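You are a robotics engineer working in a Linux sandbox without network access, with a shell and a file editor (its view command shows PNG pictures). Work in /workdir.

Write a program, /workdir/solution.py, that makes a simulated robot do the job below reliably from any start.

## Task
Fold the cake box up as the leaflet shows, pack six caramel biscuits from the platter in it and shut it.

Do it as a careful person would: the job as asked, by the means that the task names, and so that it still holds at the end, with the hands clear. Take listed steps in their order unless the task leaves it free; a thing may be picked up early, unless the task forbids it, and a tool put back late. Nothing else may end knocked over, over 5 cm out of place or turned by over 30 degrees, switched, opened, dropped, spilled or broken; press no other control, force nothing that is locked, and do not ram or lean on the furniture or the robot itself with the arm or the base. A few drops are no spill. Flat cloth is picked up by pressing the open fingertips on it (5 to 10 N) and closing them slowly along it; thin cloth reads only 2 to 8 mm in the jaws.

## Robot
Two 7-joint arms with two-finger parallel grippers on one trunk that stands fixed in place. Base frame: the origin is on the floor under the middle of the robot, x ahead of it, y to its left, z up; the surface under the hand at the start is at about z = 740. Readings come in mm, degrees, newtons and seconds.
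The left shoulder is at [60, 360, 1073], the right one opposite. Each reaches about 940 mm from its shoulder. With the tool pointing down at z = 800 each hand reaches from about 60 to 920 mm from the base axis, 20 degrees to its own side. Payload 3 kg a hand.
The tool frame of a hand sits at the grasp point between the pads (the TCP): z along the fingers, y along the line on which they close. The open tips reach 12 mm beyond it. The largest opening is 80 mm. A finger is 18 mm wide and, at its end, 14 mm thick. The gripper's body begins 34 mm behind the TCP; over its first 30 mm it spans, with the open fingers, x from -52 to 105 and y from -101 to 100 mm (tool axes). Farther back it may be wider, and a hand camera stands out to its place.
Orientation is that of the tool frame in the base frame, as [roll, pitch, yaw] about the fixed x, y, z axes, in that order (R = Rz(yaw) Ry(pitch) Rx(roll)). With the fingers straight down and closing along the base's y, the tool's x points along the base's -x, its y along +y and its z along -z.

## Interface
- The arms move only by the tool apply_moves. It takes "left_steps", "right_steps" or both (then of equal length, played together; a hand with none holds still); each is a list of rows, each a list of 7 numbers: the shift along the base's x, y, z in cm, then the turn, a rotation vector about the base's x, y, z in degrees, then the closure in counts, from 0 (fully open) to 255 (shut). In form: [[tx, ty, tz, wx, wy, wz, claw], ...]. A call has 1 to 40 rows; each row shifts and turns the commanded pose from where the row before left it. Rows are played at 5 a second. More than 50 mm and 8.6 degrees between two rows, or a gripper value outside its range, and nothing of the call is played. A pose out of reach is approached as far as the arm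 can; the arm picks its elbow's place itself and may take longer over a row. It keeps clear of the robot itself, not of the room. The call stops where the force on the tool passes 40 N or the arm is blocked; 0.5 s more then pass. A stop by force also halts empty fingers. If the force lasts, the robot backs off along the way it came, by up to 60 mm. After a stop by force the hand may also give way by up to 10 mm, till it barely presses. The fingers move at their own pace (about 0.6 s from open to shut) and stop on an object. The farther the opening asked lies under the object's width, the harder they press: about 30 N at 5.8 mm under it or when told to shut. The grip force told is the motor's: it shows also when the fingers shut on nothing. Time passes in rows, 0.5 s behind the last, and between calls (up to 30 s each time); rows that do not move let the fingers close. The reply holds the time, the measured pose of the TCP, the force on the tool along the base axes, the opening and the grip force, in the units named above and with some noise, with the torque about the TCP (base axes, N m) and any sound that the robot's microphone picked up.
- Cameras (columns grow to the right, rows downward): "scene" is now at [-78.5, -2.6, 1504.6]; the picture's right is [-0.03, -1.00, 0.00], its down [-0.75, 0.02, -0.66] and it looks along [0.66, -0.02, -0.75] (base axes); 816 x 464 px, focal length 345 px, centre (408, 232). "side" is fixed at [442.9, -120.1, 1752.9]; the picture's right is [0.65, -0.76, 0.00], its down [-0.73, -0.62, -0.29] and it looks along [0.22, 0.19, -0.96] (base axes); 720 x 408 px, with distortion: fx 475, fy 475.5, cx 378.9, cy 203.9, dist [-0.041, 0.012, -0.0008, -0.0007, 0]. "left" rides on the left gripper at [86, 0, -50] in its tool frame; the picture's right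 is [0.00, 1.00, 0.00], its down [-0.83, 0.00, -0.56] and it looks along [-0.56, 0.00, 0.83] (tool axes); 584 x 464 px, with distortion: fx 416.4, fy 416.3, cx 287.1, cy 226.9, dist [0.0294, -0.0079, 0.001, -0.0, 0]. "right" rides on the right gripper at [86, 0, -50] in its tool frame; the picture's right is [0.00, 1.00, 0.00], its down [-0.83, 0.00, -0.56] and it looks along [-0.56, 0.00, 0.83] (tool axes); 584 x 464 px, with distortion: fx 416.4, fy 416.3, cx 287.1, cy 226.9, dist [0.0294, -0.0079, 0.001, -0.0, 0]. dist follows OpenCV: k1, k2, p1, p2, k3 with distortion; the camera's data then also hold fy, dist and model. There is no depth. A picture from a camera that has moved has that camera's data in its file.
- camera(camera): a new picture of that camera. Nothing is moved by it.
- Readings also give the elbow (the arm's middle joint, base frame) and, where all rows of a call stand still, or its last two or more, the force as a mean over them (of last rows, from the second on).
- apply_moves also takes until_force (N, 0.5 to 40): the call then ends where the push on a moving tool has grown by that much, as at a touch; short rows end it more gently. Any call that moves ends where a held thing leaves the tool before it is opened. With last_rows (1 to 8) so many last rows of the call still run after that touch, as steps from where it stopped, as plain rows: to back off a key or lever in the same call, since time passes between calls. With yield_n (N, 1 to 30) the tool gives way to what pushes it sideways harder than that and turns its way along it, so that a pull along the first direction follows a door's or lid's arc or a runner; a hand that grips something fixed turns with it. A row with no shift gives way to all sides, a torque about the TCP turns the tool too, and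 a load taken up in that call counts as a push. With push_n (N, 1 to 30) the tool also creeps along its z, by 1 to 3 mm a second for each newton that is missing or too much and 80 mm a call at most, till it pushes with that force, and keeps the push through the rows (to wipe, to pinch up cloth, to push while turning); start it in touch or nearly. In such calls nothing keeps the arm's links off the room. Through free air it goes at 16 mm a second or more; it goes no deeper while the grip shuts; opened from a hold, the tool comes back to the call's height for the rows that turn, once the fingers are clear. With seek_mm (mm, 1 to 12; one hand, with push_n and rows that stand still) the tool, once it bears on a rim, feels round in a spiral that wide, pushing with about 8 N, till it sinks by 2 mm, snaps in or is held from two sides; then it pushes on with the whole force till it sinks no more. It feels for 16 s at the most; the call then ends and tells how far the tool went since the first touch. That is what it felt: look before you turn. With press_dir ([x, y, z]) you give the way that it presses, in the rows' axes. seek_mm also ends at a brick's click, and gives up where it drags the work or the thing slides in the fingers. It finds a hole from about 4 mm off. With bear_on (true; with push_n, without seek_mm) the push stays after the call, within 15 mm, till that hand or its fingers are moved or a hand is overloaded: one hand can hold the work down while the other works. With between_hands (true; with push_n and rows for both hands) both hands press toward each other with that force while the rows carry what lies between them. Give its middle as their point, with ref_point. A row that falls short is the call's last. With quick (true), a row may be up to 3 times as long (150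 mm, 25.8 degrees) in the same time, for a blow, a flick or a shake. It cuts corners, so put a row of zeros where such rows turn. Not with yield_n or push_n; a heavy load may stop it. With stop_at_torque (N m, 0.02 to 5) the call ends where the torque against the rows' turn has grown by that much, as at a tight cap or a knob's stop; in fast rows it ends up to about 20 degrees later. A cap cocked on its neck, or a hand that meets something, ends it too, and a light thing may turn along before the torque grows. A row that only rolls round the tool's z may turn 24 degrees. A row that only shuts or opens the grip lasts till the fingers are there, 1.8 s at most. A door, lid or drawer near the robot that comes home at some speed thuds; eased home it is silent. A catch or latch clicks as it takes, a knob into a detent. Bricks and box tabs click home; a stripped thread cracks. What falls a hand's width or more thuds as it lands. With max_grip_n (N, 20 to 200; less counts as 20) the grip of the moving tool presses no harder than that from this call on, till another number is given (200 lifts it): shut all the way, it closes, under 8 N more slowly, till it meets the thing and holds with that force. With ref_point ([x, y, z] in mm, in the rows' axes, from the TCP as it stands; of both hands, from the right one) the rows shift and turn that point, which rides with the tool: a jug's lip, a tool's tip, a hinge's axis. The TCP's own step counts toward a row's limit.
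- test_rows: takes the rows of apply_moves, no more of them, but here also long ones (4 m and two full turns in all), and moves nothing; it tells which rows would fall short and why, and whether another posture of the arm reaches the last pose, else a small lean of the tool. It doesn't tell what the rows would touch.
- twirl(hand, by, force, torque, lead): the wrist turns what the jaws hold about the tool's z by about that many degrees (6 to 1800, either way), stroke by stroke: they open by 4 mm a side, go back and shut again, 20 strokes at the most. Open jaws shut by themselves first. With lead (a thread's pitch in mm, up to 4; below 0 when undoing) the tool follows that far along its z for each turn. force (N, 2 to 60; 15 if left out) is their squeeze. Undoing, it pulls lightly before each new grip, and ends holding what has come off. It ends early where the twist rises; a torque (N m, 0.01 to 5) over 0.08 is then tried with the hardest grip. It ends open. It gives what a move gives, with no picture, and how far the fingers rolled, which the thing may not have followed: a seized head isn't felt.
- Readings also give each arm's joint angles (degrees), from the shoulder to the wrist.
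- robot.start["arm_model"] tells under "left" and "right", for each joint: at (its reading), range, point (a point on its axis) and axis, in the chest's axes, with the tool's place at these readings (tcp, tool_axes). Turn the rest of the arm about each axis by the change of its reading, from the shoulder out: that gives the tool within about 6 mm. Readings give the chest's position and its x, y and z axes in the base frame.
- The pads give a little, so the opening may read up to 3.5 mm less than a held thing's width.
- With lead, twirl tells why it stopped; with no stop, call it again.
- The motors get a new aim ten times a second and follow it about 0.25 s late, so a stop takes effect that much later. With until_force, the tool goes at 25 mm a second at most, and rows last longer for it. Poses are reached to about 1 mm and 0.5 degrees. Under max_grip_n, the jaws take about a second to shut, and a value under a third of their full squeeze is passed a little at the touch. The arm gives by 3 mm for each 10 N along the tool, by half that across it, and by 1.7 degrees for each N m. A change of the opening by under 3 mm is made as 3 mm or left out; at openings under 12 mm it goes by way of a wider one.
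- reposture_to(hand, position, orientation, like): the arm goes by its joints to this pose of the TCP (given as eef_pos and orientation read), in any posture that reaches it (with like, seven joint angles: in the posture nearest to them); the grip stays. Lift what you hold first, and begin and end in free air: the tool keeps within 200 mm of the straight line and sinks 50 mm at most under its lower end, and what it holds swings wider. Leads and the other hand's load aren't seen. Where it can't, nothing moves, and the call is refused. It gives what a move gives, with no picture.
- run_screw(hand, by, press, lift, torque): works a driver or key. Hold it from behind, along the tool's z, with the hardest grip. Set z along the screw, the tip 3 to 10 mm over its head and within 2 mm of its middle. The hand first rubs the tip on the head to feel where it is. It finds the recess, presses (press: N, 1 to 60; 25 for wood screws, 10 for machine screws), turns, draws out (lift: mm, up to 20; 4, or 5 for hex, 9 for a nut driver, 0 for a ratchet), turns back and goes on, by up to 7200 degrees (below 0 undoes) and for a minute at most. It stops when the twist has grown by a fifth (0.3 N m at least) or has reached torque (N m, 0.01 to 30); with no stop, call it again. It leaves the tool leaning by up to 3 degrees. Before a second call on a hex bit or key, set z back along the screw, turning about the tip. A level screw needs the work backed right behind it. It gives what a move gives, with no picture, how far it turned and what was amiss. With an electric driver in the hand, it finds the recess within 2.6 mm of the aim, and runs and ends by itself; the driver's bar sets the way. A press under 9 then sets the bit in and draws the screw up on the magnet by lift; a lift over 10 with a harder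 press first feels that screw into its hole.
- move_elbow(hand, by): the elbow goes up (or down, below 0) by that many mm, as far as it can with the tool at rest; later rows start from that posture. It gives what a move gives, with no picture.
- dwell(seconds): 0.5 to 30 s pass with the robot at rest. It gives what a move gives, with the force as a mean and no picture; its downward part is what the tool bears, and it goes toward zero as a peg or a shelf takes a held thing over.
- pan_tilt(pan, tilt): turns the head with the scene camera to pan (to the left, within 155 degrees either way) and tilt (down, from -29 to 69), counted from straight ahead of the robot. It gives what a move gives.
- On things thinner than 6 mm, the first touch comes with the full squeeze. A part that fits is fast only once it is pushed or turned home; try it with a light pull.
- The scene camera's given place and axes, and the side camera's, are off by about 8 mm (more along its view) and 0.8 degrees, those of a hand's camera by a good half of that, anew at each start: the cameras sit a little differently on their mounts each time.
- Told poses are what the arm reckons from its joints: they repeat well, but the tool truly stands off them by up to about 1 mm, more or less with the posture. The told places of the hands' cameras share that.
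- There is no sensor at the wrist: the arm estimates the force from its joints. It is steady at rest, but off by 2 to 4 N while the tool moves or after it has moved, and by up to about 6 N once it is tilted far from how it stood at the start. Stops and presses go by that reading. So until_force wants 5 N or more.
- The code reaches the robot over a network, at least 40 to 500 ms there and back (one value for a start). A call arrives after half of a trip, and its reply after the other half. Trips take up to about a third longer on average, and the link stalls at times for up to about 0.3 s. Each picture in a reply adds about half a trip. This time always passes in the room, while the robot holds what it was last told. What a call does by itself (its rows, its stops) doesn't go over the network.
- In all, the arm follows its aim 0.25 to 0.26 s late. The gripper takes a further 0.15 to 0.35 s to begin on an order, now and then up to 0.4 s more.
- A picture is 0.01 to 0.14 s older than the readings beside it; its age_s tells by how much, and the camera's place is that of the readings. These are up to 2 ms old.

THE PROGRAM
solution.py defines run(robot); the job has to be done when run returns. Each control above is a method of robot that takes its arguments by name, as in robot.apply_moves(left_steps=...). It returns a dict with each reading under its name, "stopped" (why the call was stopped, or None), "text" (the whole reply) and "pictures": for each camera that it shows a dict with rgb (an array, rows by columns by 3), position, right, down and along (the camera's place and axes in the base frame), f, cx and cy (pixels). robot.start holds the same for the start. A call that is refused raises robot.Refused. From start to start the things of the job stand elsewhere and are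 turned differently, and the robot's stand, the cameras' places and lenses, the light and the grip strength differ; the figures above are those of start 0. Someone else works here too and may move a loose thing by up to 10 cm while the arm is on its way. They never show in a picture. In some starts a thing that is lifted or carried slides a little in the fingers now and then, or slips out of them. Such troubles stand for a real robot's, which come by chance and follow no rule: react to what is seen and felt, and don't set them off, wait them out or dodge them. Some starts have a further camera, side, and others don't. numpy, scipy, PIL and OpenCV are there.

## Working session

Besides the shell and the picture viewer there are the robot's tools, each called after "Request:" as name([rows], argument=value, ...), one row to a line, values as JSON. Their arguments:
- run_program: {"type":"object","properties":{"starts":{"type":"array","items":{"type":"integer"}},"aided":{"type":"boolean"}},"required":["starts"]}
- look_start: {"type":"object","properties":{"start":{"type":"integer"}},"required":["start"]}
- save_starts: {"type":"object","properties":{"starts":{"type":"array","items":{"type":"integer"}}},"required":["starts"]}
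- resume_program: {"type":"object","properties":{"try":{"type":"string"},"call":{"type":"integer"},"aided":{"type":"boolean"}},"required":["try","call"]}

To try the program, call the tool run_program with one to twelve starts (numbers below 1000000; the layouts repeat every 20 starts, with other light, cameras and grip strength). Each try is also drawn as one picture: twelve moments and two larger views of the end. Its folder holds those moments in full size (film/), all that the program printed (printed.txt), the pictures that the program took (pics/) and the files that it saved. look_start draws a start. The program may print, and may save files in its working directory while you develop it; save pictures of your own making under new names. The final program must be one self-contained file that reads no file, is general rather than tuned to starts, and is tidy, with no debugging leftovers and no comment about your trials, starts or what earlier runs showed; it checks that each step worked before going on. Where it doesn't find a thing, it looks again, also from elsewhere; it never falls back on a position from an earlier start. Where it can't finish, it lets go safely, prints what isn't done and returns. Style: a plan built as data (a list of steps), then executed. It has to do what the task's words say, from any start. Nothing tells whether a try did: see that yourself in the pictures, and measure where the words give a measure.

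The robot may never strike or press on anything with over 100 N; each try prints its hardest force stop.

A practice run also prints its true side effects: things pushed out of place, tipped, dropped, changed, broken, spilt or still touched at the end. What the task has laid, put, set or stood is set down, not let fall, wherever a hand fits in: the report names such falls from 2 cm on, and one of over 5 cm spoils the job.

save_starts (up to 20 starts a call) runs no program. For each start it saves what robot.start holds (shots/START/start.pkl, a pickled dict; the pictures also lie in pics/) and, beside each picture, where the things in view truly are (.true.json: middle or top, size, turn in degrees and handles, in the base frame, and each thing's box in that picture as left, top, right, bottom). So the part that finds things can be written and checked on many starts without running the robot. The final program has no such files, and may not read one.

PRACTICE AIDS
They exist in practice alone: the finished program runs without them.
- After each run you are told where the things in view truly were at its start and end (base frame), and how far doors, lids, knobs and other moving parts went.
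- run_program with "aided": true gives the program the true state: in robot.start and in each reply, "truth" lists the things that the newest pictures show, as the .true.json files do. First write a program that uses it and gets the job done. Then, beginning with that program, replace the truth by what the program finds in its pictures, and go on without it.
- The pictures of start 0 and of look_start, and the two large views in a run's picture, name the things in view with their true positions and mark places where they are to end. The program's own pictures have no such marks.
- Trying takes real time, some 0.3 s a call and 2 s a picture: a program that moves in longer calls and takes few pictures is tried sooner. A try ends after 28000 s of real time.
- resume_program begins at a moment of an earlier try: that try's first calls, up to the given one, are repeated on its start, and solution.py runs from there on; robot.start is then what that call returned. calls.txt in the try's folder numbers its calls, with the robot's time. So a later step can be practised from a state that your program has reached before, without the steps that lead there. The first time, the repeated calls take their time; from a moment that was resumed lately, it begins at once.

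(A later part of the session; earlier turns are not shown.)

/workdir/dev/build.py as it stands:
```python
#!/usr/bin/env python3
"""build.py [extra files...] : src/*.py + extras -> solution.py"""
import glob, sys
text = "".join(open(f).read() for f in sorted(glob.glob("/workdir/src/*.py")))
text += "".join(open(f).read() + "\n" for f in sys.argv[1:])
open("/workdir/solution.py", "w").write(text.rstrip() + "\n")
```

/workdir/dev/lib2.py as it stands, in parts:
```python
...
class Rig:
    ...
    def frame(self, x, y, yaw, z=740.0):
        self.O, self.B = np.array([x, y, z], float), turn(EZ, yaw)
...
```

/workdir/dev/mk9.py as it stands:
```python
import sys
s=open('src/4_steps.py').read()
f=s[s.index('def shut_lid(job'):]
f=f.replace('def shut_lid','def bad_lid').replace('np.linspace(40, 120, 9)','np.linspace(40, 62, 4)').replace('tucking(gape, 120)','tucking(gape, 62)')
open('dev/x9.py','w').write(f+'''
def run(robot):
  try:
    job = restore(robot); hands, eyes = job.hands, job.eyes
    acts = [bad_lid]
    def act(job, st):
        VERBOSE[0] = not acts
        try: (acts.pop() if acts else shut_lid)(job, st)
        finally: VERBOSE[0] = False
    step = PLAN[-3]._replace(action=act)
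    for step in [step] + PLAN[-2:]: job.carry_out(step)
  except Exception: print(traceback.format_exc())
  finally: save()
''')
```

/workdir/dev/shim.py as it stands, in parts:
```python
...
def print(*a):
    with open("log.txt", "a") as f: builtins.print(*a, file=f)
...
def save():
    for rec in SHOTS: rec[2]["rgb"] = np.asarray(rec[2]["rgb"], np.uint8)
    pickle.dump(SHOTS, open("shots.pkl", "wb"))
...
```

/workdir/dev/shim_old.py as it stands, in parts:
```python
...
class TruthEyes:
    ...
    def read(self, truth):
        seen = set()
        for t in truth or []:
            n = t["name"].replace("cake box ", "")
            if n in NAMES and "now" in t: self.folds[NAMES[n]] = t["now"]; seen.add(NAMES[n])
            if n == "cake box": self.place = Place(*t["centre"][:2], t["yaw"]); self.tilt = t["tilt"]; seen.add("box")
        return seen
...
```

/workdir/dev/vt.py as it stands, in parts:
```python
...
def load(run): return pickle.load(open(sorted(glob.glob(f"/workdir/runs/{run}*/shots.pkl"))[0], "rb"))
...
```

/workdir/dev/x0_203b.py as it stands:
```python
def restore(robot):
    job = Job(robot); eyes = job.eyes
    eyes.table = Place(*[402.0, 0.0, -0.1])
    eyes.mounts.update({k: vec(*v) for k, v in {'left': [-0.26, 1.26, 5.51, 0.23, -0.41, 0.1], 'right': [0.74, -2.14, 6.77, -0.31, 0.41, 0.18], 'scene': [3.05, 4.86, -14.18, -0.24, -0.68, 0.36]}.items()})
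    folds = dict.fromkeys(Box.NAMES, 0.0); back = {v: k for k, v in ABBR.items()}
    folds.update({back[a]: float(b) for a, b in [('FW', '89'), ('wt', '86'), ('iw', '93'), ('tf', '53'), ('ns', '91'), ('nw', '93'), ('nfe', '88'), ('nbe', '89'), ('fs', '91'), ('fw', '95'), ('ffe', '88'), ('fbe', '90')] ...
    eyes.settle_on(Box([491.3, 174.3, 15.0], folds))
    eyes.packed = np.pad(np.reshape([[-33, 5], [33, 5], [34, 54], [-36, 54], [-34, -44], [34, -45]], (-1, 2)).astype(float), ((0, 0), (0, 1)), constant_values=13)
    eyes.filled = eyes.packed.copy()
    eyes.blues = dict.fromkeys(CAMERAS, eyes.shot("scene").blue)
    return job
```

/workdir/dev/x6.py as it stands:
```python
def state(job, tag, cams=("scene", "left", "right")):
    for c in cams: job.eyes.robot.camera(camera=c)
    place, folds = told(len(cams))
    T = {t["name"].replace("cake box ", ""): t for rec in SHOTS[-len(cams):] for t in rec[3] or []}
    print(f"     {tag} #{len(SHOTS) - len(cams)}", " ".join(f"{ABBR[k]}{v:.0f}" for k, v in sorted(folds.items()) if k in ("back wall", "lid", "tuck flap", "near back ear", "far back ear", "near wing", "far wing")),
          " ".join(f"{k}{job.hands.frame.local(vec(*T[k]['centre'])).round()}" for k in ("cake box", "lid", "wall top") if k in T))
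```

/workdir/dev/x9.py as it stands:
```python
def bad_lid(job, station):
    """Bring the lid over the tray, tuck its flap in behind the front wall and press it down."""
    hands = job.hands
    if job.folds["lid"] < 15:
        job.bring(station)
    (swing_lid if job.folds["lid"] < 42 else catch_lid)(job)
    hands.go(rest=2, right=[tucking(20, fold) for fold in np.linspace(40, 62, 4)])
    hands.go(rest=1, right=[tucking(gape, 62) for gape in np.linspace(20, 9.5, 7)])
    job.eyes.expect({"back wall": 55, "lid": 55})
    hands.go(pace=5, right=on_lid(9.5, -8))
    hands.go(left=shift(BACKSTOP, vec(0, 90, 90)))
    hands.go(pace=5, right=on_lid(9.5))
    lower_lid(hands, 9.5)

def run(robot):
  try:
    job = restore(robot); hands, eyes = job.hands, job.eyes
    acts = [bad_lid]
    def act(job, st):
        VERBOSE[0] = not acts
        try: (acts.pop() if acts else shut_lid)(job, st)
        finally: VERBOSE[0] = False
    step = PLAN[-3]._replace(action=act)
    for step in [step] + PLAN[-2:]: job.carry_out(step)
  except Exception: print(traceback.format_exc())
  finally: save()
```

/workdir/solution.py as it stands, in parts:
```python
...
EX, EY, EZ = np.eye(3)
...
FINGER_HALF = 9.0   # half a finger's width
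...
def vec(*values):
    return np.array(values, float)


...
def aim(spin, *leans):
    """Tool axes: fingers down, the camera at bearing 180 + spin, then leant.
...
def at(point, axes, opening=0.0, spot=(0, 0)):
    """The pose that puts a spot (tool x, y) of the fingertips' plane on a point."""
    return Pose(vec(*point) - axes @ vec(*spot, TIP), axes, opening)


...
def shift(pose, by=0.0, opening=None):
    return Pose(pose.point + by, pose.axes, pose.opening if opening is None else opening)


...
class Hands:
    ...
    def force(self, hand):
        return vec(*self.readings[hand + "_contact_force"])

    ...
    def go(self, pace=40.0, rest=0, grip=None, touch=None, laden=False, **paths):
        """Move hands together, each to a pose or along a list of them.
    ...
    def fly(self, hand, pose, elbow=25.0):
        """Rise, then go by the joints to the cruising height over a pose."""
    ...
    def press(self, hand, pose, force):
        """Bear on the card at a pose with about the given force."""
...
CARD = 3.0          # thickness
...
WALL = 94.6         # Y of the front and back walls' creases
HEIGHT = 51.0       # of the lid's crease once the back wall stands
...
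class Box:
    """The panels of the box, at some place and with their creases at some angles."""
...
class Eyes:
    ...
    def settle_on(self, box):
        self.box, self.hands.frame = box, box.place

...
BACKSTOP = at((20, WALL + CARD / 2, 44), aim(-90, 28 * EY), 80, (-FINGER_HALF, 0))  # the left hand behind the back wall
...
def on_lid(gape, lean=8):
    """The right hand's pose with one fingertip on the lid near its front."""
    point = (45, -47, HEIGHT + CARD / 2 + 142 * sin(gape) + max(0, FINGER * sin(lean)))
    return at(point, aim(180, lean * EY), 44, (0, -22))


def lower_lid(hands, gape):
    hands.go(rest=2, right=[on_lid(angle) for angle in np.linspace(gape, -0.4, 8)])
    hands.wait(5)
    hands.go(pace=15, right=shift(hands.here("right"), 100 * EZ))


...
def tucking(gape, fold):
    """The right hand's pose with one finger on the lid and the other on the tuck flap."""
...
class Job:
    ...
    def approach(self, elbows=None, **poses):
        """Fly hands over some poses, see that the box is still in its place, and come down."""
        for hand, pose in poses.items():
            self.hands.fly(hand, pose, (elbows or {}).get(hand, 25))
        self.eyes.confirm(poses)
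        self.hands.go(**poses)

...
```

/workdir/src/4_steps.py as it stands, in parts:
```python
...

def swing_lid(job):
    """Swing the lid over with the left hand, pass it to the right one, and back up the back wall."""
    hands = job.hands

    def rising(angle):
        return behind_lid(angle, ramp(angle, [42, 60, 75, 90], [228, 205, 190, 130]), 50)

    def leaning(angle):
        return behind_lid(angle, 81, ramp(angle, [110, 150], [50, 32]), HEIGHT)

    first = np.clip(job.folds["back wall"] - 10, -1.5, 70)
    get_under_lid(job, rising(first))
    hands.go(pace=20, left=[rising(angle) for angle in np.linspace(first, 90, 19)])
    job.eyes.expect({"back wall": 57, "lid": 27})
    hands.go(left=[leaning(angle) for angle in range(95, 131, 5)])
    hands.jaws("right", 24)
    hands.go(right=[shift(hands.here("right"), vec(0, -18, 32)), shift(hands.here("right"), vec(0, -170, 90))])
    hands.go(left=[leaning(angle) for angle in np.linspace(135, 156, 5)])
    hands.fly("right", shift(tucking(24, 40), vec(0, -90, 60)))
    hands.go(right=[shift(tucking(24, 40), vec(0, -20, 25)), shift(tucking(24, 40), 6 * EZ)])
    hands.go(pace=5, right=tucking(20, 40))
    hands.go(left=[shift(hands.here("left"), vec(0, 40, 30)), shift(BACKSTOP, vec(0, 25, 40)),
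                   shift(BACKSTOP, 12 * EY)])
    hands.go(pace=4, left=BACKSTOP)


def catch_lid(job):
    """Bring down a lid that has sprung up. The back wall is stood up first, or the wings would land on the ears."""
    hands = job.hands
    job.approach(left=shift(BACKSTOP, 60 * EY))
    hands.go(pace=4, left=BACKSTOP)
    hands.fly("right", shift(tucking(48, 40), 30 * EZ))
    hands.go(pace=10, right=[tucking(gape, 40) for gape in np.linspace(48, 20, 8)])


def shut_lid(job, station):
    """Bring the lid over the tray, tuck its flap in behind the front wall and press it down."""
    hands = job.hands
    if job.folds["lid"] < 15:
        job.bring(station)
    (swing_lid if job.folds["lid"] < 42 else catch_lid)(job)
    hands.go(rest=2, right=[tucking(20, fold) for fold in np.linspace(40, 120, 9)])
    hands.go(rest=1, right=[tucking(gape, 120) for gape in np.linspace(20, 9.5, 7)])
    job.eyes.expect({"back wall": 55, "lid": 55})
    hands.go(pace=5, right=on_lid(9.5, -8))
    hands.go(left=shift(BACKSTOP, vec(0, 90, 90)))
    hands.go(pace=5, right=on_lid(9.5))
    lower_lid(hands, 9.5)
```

Request:
resume_program(try="093_start203", call=626, aided=true)

```text
start 203: the program ran to its end; ended at 1189 s after 47 calls; force stops 0; side effects: cake box flap is still touched; picture: runs/094_start203/film.png
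truly, at the start (base frame, mm): cake box middle [619.0, 153.0, 741.0], turned 12.0 degrees; caramel biscuit middle [577.0, -248.0, 758.0], turned 140.0 degrees; cake box inside top [618.0, 155.0, 743.0], turned 12.0 degrees; caramel biscuit middle [551.0, -175.0, 758.0], turned -140.0 degrees; caramel biscuit middle [479.0, -201.0, 758.0], turned 180.0 degrees; caramel biscuit middle [603.0, -322.0, 758.0], turned 60.0 degrees; caramel biscuit middle [505.0, -274.0, 758.0], turned 100.0 degrees; caramel biscuit middle [532.0, -347.0, 758.0], turned 20.0 degrees; cake box left side middle [507.0, 130.0, 741.0], turned to 0.0 degrees (shut 90.0, open 0.0); cake box left front ear middle [531.0, 12.0, 741.0], turned to -0.0 degrees (shut 90.0, open 0.0); cake box front wall middle [643.0, 36.0, 741.0], turned to -0.0 degrees (shut 90.0, open 0.0); cake box wall top middle [648.0, 9.0, 741.0], turned to -0.0 degrees (shut 90.0, open 0.0); cake box left back ear middle [483.0, 246.0, 741.0], turned to 0.0 degrees (shut 90.0, open 0.0); platter middle [541.0, -261.0, 744.0], turned 20.0 degrees; cake box inner wall middle [654.0, -18.0, 741.0], turned to 0.0 degrees (shut 90.0, open 0.0); cake box back wall middle [595.0, 270.0, 741.0], turned to -0.0 degrees (shut 90.0, open 0.0)
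truly, at the end (base frame, mm): cake box middle [484.0, 118.0, 742.0], turned 22.0 degrees; caramel biscuit middle [502.0, 165.0, 753.0], turned -61.0 degrees; cake box inside top [483.0, 120.0, 743.0], turned 22.0 degrees; caramel biscuit middle [435.0, 136.0, 753.0], turned -69.0 degrees; caramel biscuit middle [516.0, 124.0, 753.0], turned -118.0 degrees; caramel biscuit middle [458.0, 98.0, 753.0], turned -161.0 degrees; caramel biscuit middle [536.0, 84.0, 753.0], turned 158.0 degrees; caramel biscuit middle [472.0, 56.0, 753.0], turned 118.0 degrees; cake box lid middle [444.0, 219.0, 824.0], turned to 113.8 degrees (shut 90.0, open 0.0); cake box back wall middle [440.0, 229.0, 741.0], turned to -0.2 degrees (shut 90.0, open 0.0); cake box right lid wing middle [524.0, 231.0, 819.0], turned to 109.0 degrees (shut 90.0, open 0.0); cake box right back ear middle [520.0, 213.0, 766.0], turned to 127.6 degrees (shut 90.0, open 0.0); cake box lid flap middle [465.0, 168.0, 899.0], turned to 84.5 degrees (shut 90.0, open 0.0); cake box right side middle [567.0, 151.0, 766.0], turned to 89.7 degrees (shut 90.0, open 0.0); cake box wall top middle [518.0, 33.0, 791.0], turned to 81.1 degrees (shut 90.0, open 0.0); cake box right front ear middle [574.0, 56.0, 766.0], turned to 89.6 degrees (shut 90.0, open 0.0)
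truly, parts that move: cake box left side turns from 90 (shut) to 0 (open) degrees: 0 at the start, 0 to 89.8 on the way, 89.6 at the end; cake box left front ear turns from 90 (shut) to 0 (open) degrees: -0 at the start, -0 to 89.6 on the way, 89.6 at the end; cake box front wall turns from 90 (shut) to 0 (open) degrees: -0 at the start, -0 to 89.5 on the way, 89.5 at the end; cake box wall top turns from 90 (shut) to 0 (open) degrees: -0 at the start, -0 to 81.1 on the way, 81.1 at the end; cake box left back ear turns from 90 (shut) to 0 (open) degrees: 0 at the start, 0 to 119.7 on the way, 119.7 at the end; cake box inner wall turns from 90 (shut) to 0 (open) degrees: 0 at the start, 0 to 98 on the way, 98 at the end; cake box back wall turns from 90 (shut) to 0 (open) degrees: -0 at the start, -0.2 to 90.5 on the way, -0.2 at the end; cake box right lid wing turns from 90 (shut) to 0 (open) degrees: 97.2 at the start, 96.8 to 109 on the way, 109 at the end
```

```bash
cd /workdir; dev/LL 170 | head -30; python3 - <<'E'
import pickle,glob,numpy as np
from PIL import Image
S=pickle.load(open(sorted(glob.glob('runs/*/shots.pkl'))[-1],'rb'))
idx=[1+3*k for k in (1,3,5,7,10)]
ims=[np.array(Image.fromarray(S[i][2]['rgb'][170:330,220:420]).resize((300,240),Image.BICUBIC)) for i in idx]
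im2=[np.array(Image.fromarray(S[i+2][2]['rgb']).resize((300,240))) for i in idx]
im3=[np.array(Image.fromarray(S[i+1][2]['rgb']).resize((300,240))) for i in idx]
Image.fromarray(np.vstack([np.hstack(ims),np.hstack(im2),np.hstack(im3)])).save('v/a.png')
E
```

```text
/workdir/runs/094_start203
 start #1 fw97 l56 nw94 tf30 cake box[ 1. -0. 1.] lid[ 1. 97. 126.] wall top[ 2. -92. 51.]
 behind #5 bw52 fbe87 fw97 l56 nbe88 nw94 cake box[ 1. -0. 1.] lid[ 1. 97. 126.] wall top[ 2. -92. 51.]
 push 30 #8 bw52 fbe87 fw97 l56 nbe88 nw94 cake box[ 1. -0. 1.] lid[ 1. 97. 126.]
 push 20 #11 bw60 fbe88 fw97 l56 nbe88 nw94 tf30 cake box[ 1. -3. 1.] lid[ 1. 77. 125.]
 push 10 #14 bw61 fbe88 fw97 l55 nbe88 nw94 tf30 cake box[ 1. -12. 1.] lid[ 1. 66. 125.]
 push 0 #17 bw60 fbe88 fw97 l55 nbe88 nw94 tf30 cake box[ 1. -23. 1.] lid[ 1. 57. 125.]
 flown #20 bw27 fbe87 fw97 l64 nbe88 nw94 tf62 cake box[-14. -53. 1.] lid[-14. 83. 114.]
 gape 48 #23 bw-0 fbe87 fw97 l94 nbe88 nw94 tf63 cake box[-14. -53. 1.] lid[-14. 86. 91.]
 gape 36 #26 bw-0 fbe96 fw97 l102 nbe100 nw94 tf69 cake box[-14. -53. 1.] lid[-14. 72. 89.]
 gape 28 #29 bw-0 fbe119 fw102 l108 nbe120 nw101 tf79 cake box[-14. -53. 1.] lid[-14. 64. 87.]
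 gape 20 #32 bw-0 fbe128 fw109 l114 tf84 cake box[-14. -53. 2.] lid[-14. 55. 84.] wall top[ -14. -145. 51.]
```

View /workdir/v/a.png

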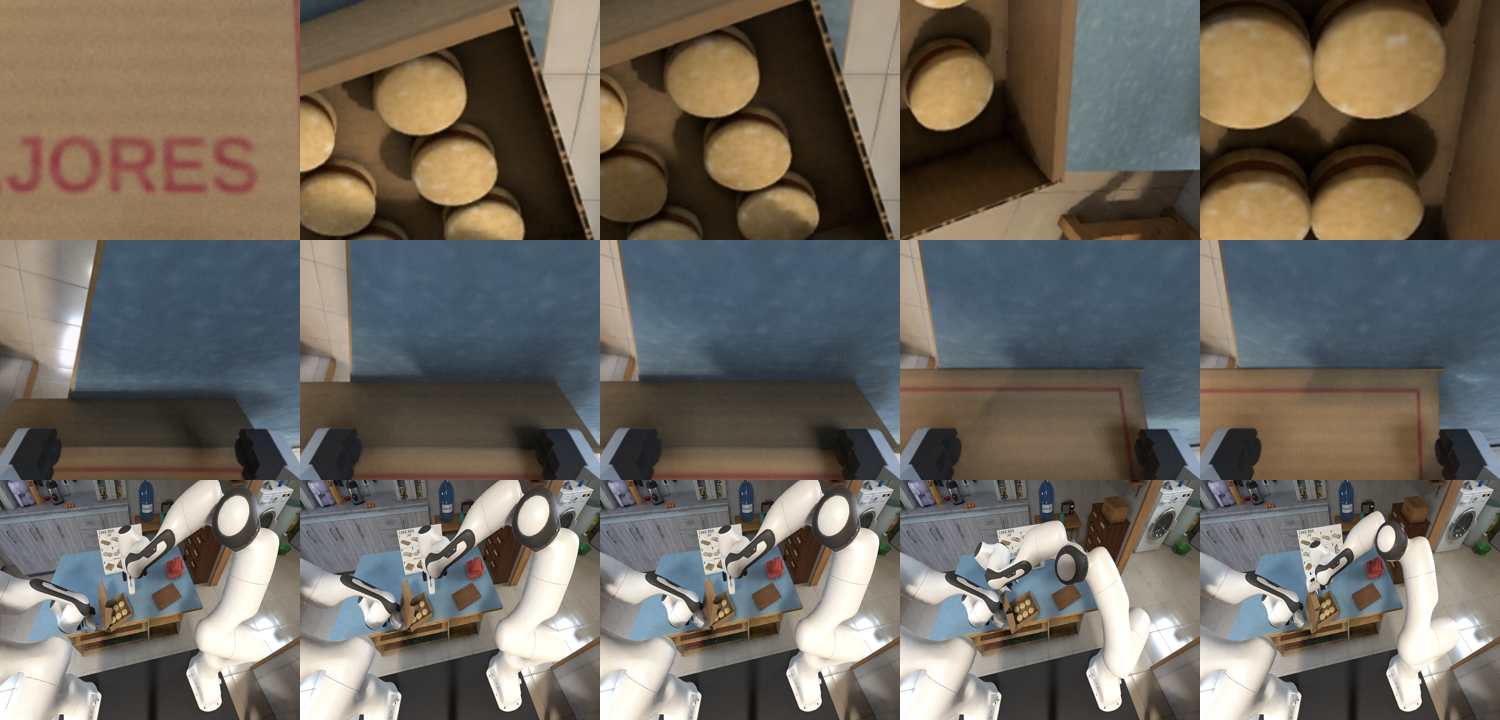

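```bash
cd /workdir; cat > dev/x7.py <<'E'
def run(robot):
  try:
    job = restore(robot); hands, eyes = job.hands, job.eyes
    eyes.settle_on(Box((477.6, 172.6, 21.5), {**eyes.box.folds, "back wall": 52, "lid": 55, "tuck flap": 30}))
    def st(tag): state(job, f"{tag} L{(hands.force('left') @ hands.frame.axes).round()} R{(hands.force('right') @ hands.frame.axes).round()}")
    stop = at((0, -WALL - CARD / 2, 28), aim(90, -40 * EY), 80, (-FINGER_HALF, 0))
    pin = at((20, WALL + 1, HEIGHT + 1), aim(-90, 28 * EY), 80)
    job.approach(right=shift(stop, -15 * EY), left=shift(BACKSTOP, vec(0, 50, -4))); st("behind")
    hands.go(pace=4, right=stop)
    for y, z in ((20, 0), (10, 4), (1, 6)):
        hands.go(pace=4, left=shift(BACKSTOP, vec(0, y, z))); st(f"push {y}")
    hands.go(pace=4, left=shift(pin, 1 * EZ)); st("over")
    hands.press("left", pin, 16); st("pressed")
    hands.go(right=shift(stop, vec(0, -70, 40))); st("free")
    hands.fly("right", shift(tucking(36, 40), vec(0, -60, 45))); st("flown")
    hands.go(right=shift(tucking(36, 40), 25 * EZ))
    for gape in (28, 20):
        hands.go(pace=10, right=tucking(gape, 40)); st(f"gape {gape}")
    hands.go(rest=2, right=[tucking(20, fold) for fold in np.linspace(40, 120, 9)]); st("folded")
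    hands.go(rest=1, right=[tucking(gape, 120) for gape in np.linspace(20, 9.5, 7)]); st("in")
    hands.go(pace=5, right=on_lid(9.5, -8))
    hands.go(left=shift(BACKSTOP, vec(0, 90, 90))); st("left off")
    hands.go(pace=5, right=on_lid(9.5))
    lower_lid(hands, 9.5); st("end")
  except Exception: print(traceback.format_exc())
  finally: save()
E
python3 dev/build.py dev/shim.py dev/x0_203b.py dev/x6.py dev/x7.py; python3 -m py_compile solution.py && echo ok
```

```text
ok
```

Request:
resume_program(try="093_start203", call=626, aided=true)

```text
start 203: the program ran to its end; ended at 1215 s after 70 calls; force stops 0; side effects: none; picture: runs/095_start203/film.png
truly, at the start (base frame, mm): cake box middle [619.0, 153.0, 741.0], turned 12.0 degrees; caramel biscuit middle [577.0, -248.0, 758.0], turned 140.0 degrees; cake box inside top [618.0, 155.0, 743.0], turned 12.0 degrees; caramel biscuit middle [551.0, -175.0, 758.0], turned -140.0 degrees; caramel biscuit middle [479.0, -201.0, 758.0], turned 180.0 degrees; caramel biscuit middle [603.0, -322.0, 758.0], turned 60.0 degrees; caramel biscuit middle [505.0, -274.0, 758.0], turned 100.0 degrees; caramel biscuit middle [532.0, -347.0, 758.0], turned 20.0 degrees; cake box left side middle [507.0, 130.0, 741.0], turned to 0.0 degrees (shut 90.0, open 0.0); cake box left front ear middle [531.0, 12.0, 741.0], turned to -0.0 degrees (shut 90.0, open 0.0); cake box front wall middle [643.0, 36.0, 741.0], turned to -0.0 degrees (shut 90.0, open 0.0); cake box wall top middle [648.0, 9.0, 741.0], turned to -0.0 degrees (shut 90.0, open 0.0); cake box left back ear middle [483.0, 246.0, 741.0], turned to 0.0 degrees (shut 90.0, open 0.0); platter middle [541.0, -261.0, 744.0], turned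 20.0 degrees; cake box inner wall middle [654.0, -18.0, 741.0], turned to 0.0 degrees (shut 90.0, open 0.0); cake box back wall middle [595.0, 270.0, 741.0], turned to -0.0 degrees (shut 90.0, open 0.0)
truly, at the end (base frame, mm): cake box middle [479.0, 173.0, 741.0], turned 22.0 degrees; caramel biscuit middle [490.0, 237.0, 753.0], turned -44.0 degrees; cake box inside top [478.0, 174.0, 743.0], turned 22.0 degrees; caramel biscuit middle [426.0, 211.0, 753.0], turned -83.0 degrees; caramel biscuit middle [510.0, 190.0, 753.0], turned -123.0 degrees; caramel biscuit middle [445.0, 166.0, 753.0], turned -164.0 degrees; caramel biscuit middle [530.0, 142.0, 753.0], turned 157.0 degrees; caramel biscuit middle [465.0, 117.0, 753.0], turned 117.0 degrees; cake box wall top middle [513.0, 88.0, 791.0], turned to 81.1 degrees (shut 90.0, open 0.0); cake box right front ear middle [569.0, 110.0, 766.0], turned to 89.6 degrees (shut 90.0, open 0.0); cake box lid flap middle [510.0, 95.0, 771.0], turned to 87.2 degrees (shut 90.0, open 0.0); cake box lid middle [476.0, 180.0, 791.0], turned to 92.4 degrees (shut 90.0, open 0.0); cake box inner wall middle [511.0, 91.0, 767.0], turned to 98.0 degrees (shut 90.0, open 0.0); cake box front wall middle [514.0, 85.0, 766.0], turned to 89.5 degrees (shut 90.0, open 0.0); cake box back wall middle [444.0, 262.0, 766.0], turned to 87.4 degrees (shut 90.0, open 0.0); cake box right lid wing middle [555.0, 207.0, 772.0], turned to 95.5 degrees (shut 90.0, open 0.0)
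truly, parts that move: cake box left side turns from 90 (shut) to 0 (open) degrees: 0 at the start, 0 to 89.6 on the way, 89.6 at the end; cake box left front ear turns from 90 (shut) to 0 (open) degrees: -0 at the start, -0 to -0 on the way, -0 at the end; cake box front wall turns from 90 (shut) to 0 (open) degrees: -0 at the start, -0 to 89.5 on the way, 89.5 at the end; cake box wall top turns from 90 (shut) to 0 (open) degrees: -0 at the start, -0 to 81.1 on the way, 81.1 at the end; cake box left back ear turns from 90 (shut) to 0 (open) degrees: 0 at the start, 0 to 88.3 on the way, 88.3 at the end; cake box inner wall turns from 90 (shut) to 0 (open) degrees: 0 at the start, 0 to 98 on the way, 98 at the end; cake box back wall turns from 90 (shut) to 0 (open) degrees: -0 at the start, -0 to 87.4 on the way, 87.4 at the end; cake box right lid wing turns from 90 (shut) to 0 (open) degrees: 96.8 at the start, 95.5 to 96.8 on the way, 95.5 at the end
```

```bash
cd /workdir; dev/LL 170 | head -30
```

```text
/workdir/runs/095_start203
 behind L[-1. -1. 0.] R[-2. -0. 0.] #3 bw52 fbe87 fw97 l56 nbe88 nw94 cake box[ 1. -0. 1.] lid[ 1. 97. 126.] wall top[ 2. -92. 51.]
 push 20 L[-1. 4. 5.] R[-2. -2. 1.] #6 bw62 fw97 l55 nw94 cake box[ 1. -1. 1.] lid[ 2. 75. 124.] wall top[ 2. -93. 51.]
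 push 10 L[1. 2. 3.] R[-2. -2. 1.] #9 bw74 fw97 l55 cake box[ 2. -1. 1.] lid[ 2. 50. 118.] wall top[ 2. -93. 51.]
 push 1 L[1. 1. 5.] R[-2. -2. 1.] #12 bw86 fw97 l55 cake box[ 1. -1. 1.] lid[ 1. 27. 106.] wall top[ 2. -93. 51.]
 over L[-1. 0. 2.] R[-2. -2. 1.] #15 bw87 fw97 l61 tf30 cake box[ 1. -0. 1.] lid[ 2. 20. 98.] wall top[ 2. -93. 51.]
 pressed L[ 2. 2. 18.] R[-2. -2. 1.] #18 bw85 fw97 l69 tf30 cake box[ 1. -1. 1.] lid[ 2. 18. 89.] wall top[ 2. -93. 51.]
 free L[ 2. 2. 18.] R[ 0. -0. 0.] #21 bw85 fw97 l69 tf30 cake box[ 1. -1. 1.] lid[ 2. 17. 89.] wall top[ 2. -93. 51.]
 flown L[ 1. 2. 14.] R[-2. 0. -1.] #24 bw84 fw97 l69 nw94 tf30 cake box[ 1. -1. 1.] lid[ 1. 18. 90.] wall top[ 1. -94. 51.]
 gape 28 L[ 1. 2. 14.] R[-0. 1. -1.] #27 bw84 fw97 l69 tf31 cake box[ 1. -2. 1.] lid[ 1. 18. 91.] wall top[ 1. -94. 51.]
 gape 20 L[ 1. -0. 14.] R[-2. 0. -1.] #30 bw85 fw96 l74 tf40 cake box[ 1. -2. 1.] lid[ 1. 13. 81.] wall top[ 1. -94. 51.]
 folded L[ 0. 3. 13.] R[-1. -5. 1.] #33 bw85 fw96 l75 tf105 cake box[ 1. -1. 1.] lid[ 2. 14. 81.] wall top[ 2. -93. 51.]
 in L[-0. 1. 13.] R[-1. -4. 1.] #36 bw86 fw96 l84 tf106 cake box[ 1. -0. 1.] lid[ 1. 9. 65.] wall top[ 2. -92. 51.]
 left off L[ 1. -1. 1.] R[-1. 1. -1.] #39 fw96 l84 tf91 cake box[ 1. -0. 1.] lid[ 2. 8. 65.] wall top[ 2. -92. 51.]
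 end L[-0. -1. 1.] R[-1. -0. -2.] #42 bw87 fw96 l92 tf87 cake box[ 1. -0. 1.] lid[ 1. 7. 51.] wall top[ 2. -92. 51.]
```

```bash
cd /workdir; python3 - <<'E'
F='src/4_steps.py'; s=open(F).read()
old='''    hands.fly("right", shift(tucking(24, 40), vec(0, -90, 60)))
    hands.go(right=[shift(tucking(24, 40), vec(0, -20, 25)), shift(tucking(24, 40), 6 * EZ)])
    hands.go(pace=5, right=tucking(20, 40))
'''
assert old in s
s=s.replace(old,'    take_lid(hands)\n')
s=s.replace('def swing_lid(job):','def take_lid(hands):\n'+old+'\n\ndef swing_lid(job):')
a=s.index('    job.approach(left=shift(BACKSTOP, 60 * EY))'); b=s.index('\n\ndef shut_lid')
s=s[:a]+'''    stop = at((0, -WALL - CARD / 2, 28), aim(90, -40 * EY), 80, (-FINGER_HALF, 0))
    pin = at((20, WALL + 1, HEIGHT + 1), aim(-90, 28 * EY), 80)
    job.approach(right=shift(stop, -15 * EY), left=shift(BACKSTOP, vec(0, 50, -4)))
    hands.go(pace=4, right=stop)
    hands.go(pace=4, left=[shift(BACKSTOP, 20 * EY), shift(BACKSTOP, vec(0, 1, 6)), shift(pin, EZ)])
    hands.press("left", pin, 16)
    hands.go(right=shift(stop, vec(0, -70, 40)))
    take_lid(hands)
'''+s[b:]
open(F,'w').write(s)
E
sed -i 's/VERBOSE\[0\] = not acts/VERBOSE[0] = False/' dev/mk9.py; python3 dev/mk9.py; python3 dev/build.py dev/shim.py dev/x0_203b.py dev/x6.py dev/x9.py; python3 -m py_compile solution.py && echo ok
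```

```text
ok
```

Request:
resume_program(try="087_start203", call=590, aided=true)

```text
start 203: the program ran to its end; ended at 1248 s after 82 calls; force stops 0; side effects: none; picture: runs/096_start203/film.png
truly, at the start (base frame, mm): cake box middle [619.0, 153.0, 741.0], turned 12.0 degrees; caramel biscuit middle [577.0, -248.0, 758.0], turned 140.0 degrees; cake box inside top [618.0, 155.0, 743.0], turned 12.0 degrees; caramel biscuit middle [551.0, -175.0, 758.0], turned -140.0 degrees; caramel biscuit middle [479.0, -201.0, 758.0], turned 180.0 degrees; caramel biscuit middle [603.0, -322.0, 758.0], turned 60.0 degrees; caramel biscuit middle [505.0, -274.0, 758.0], turned 100.0 degrees; caramel biscuit middle [532.0, -347.0, 758.0], turned 20.0 degrees; cake box left side middle [507.0, 130.0, 741.0], turned to 0.0 degrees (shut 90.0, open 0.0); cake box left front ear middle [531.0, 12.0, 741.0], turned to -0.0 degrees (shut 90.0, open 0.0); cake box front wall middle [643.0, 36.0, 741.0], turned to -0.0 degrees (shut 90.0, open 0.0); cake box wall top middle [648.0, 9.0, 741.0], turned to -0.0 degrees (shut 90.0, open 0.0); cake box left back ear middle [483.0, 246.0, 741.0], turned to 0.0 degrees (shut 90.0, open 0.0); platter middle [541.0, -261.0, 744.0], turned 20.0 degrees; cake box inner wall middle [654.0, -18.0, 741.0], turned to 0.0 degrees (shut 90.0, open 0.0); cake box back wall middle [595.0, 270.0, 741.0], turned to -0.0 degrees (shut 90.0, open 0.0)
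truly, at the end (base frame, mm): cake box middle [537.0, 187.0, 741.0], turned 16.0 degrees; caramel biscuit middle [554.0, 250.0, 753.0], turned -49.0 degrees; cake box inside top [536.0, 188.0, 743.0], turned 16.0 degrees; caramel biscuit middle [487.0, 229.0, 753.0], turned -89.0 degrees; caramel biscuit middle [569.0, 200.0, 753.0], turned -129.0 degrees; caramel biscuit middle [502.0, 183.0, 753.0], turned -169.0 degrees; caramel biscuit middle [584.0, 151.0, 753.0], turned 151.0 degrees; caramel biscuit middle [517.0, 132.0, 753.0], turned 111.0 degrees; cake box wall top middle [562.0, 99.0, 791.0], turned to 81.1 degrees (shut 90.0, open 0.0); cake box lid flap middle [560.0, 107.0, 770.0], turned to 86.9 degrees (shut 90.0, open 0.0); cake box front wall middle [563.0, 96.0, 766.0], turned to 89.5 degrees (shut 90.0, open 0.0); cake box inner wall middle [561.0, 102.0, 767.0], turned to 98.0 degrees (shut 90.0, open 0.0); cake box lid middle [535.0, 194.0, 790.0], turned to 92.7 degrees (shut 90.0, open 0.0); cake box right front ear middle [620.0, 116.0, 766.0], turned to 89.6 degrees (shut 90.0, open 0.0); cake box left lid wing middle [455.0, 167.0, 771.0], turned to 92.2 degrees (shut 90.0, open 0.0); cake box left side middle [450.0, 162.0, 766.0], turned to 89.5 degrees (shut 90.0, open 0.0)
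truly, parts that move: cake box left side turns from 90 (shut) to 0 (open) degrees: 0 at the start, 0 to 89.8 on the way, 89.5 at the end; cake box left front ear turns from 90 (shut) to 0 (open) degrees: -0 at the start, -0 to 89.6 on the way, 89.6 at the end; cake box front wall turns from 90 (shut) to 0 (open) degrees: -0 at the start, -0 to 89.5 on the way, 89.5 at the end; cake box wall top turns from 90 (shut) to 0 (open) degrees: -0 at the start, -0 to 81.1 on the way, 81.1 at the end; cake box left back ear turns from 90 (shut) to 0 (open) degrees: 0 at the start, 0 to 90.1 on the way, 89.4 at the end; cake box inner wall turns from 90 (shut) to 0 (open) degrees: 0 at the start, 0 to 98 on the way, 98 at the end; cake box back wall turns from 90 (shut) to 0 (open) degrees: -0 at the start, -0 to 90.5 on the way, 87.4 at the end; cake box right lid wing turns from 90 (shut) to 0 (open) degrees: 97.2 at the start, 95.5 to 97.2 on the way, 95.5 at the end
```

```bash
cd /workdir; dev/LL 170 | head -30
```

```text
/workdir/runs/096_start203
== tuck the lid in (real 1 s)
 survey [1160] #0 [491.3 174.3 15. ] err[-2. 0. 0.] 0.96 FW89 wt86/81 iw93/98 bw55 l55/-1 tf53 nw93 nbe89 fw95/97 fbe90 [[-33, 5], [33, 5], [34, 54], [-36, 54], [-34, -44
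tuck the lid in: a move was refused: it found no way there; nothing moved
 survey [1178] #2 [491.1 174.5 15.8] err[-1. -1. 0.] 0.91 FW90 wt86/81 iw93/98 bw51 l55 tf53/35 nw93 nbe89 fw96 fbe90 [[35, 4], [-35, 6], [-36, 55], [34, 55], [-35, -44],
 survey [1228] #6 [491.4 174.2 15.9] err[-2. 0. 0.] 0.98 FW90 wt86/81 iw93/98 bw90 l88/93 tf88 nw93 nbe89 fw96 fbe90 
== press the lid home (real 88 s)
 survey [1228] #8 [491. 174.1 16. ] err[-2. 0. 0.] 0.97 FW89 wt86/81 iw93/98 bw90 l88/93 tf88/89 nw93 nbe89 fw96 fbe90 
== slide the box clear of the edge (real 90 s)
 survey [1248] #11 [535. 186.4 16.1] err[-2. -1. 0.] 0.99 FW90 wt86/81 iw93/98 bw90 l89/93 tf88 nw93 nbe89 fw96 fbe90 
```

```bash
cd /workdir; ls v | head -50; python3 dev/build.py; python3 dev/lint.py; awk 'length>120' solution.py; wc solution.py; grep -n "truth\|open(\|pickle\|import" solution.py
```

```text
a.png
blank.png
fit.png
hand.png
hand2.png
leaf.png
o_base.png
o_lid.png
orthos.png
s1.png
s2.png
scenes_a.png
scenes_b.png
scenes_c.png
sheet.png
starts.png
 1517  8876 72787 solution.py
11:import itertools
12:import math
13:import re
14:from collections import namedtuple
16:import cv2
17:import numpy as np
18:from scipy.linalg import block_diag
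19:from scipy.ndimage import label, map_coordinates, white_tophat
20:from scipy.spatial.transform import Rotation
```

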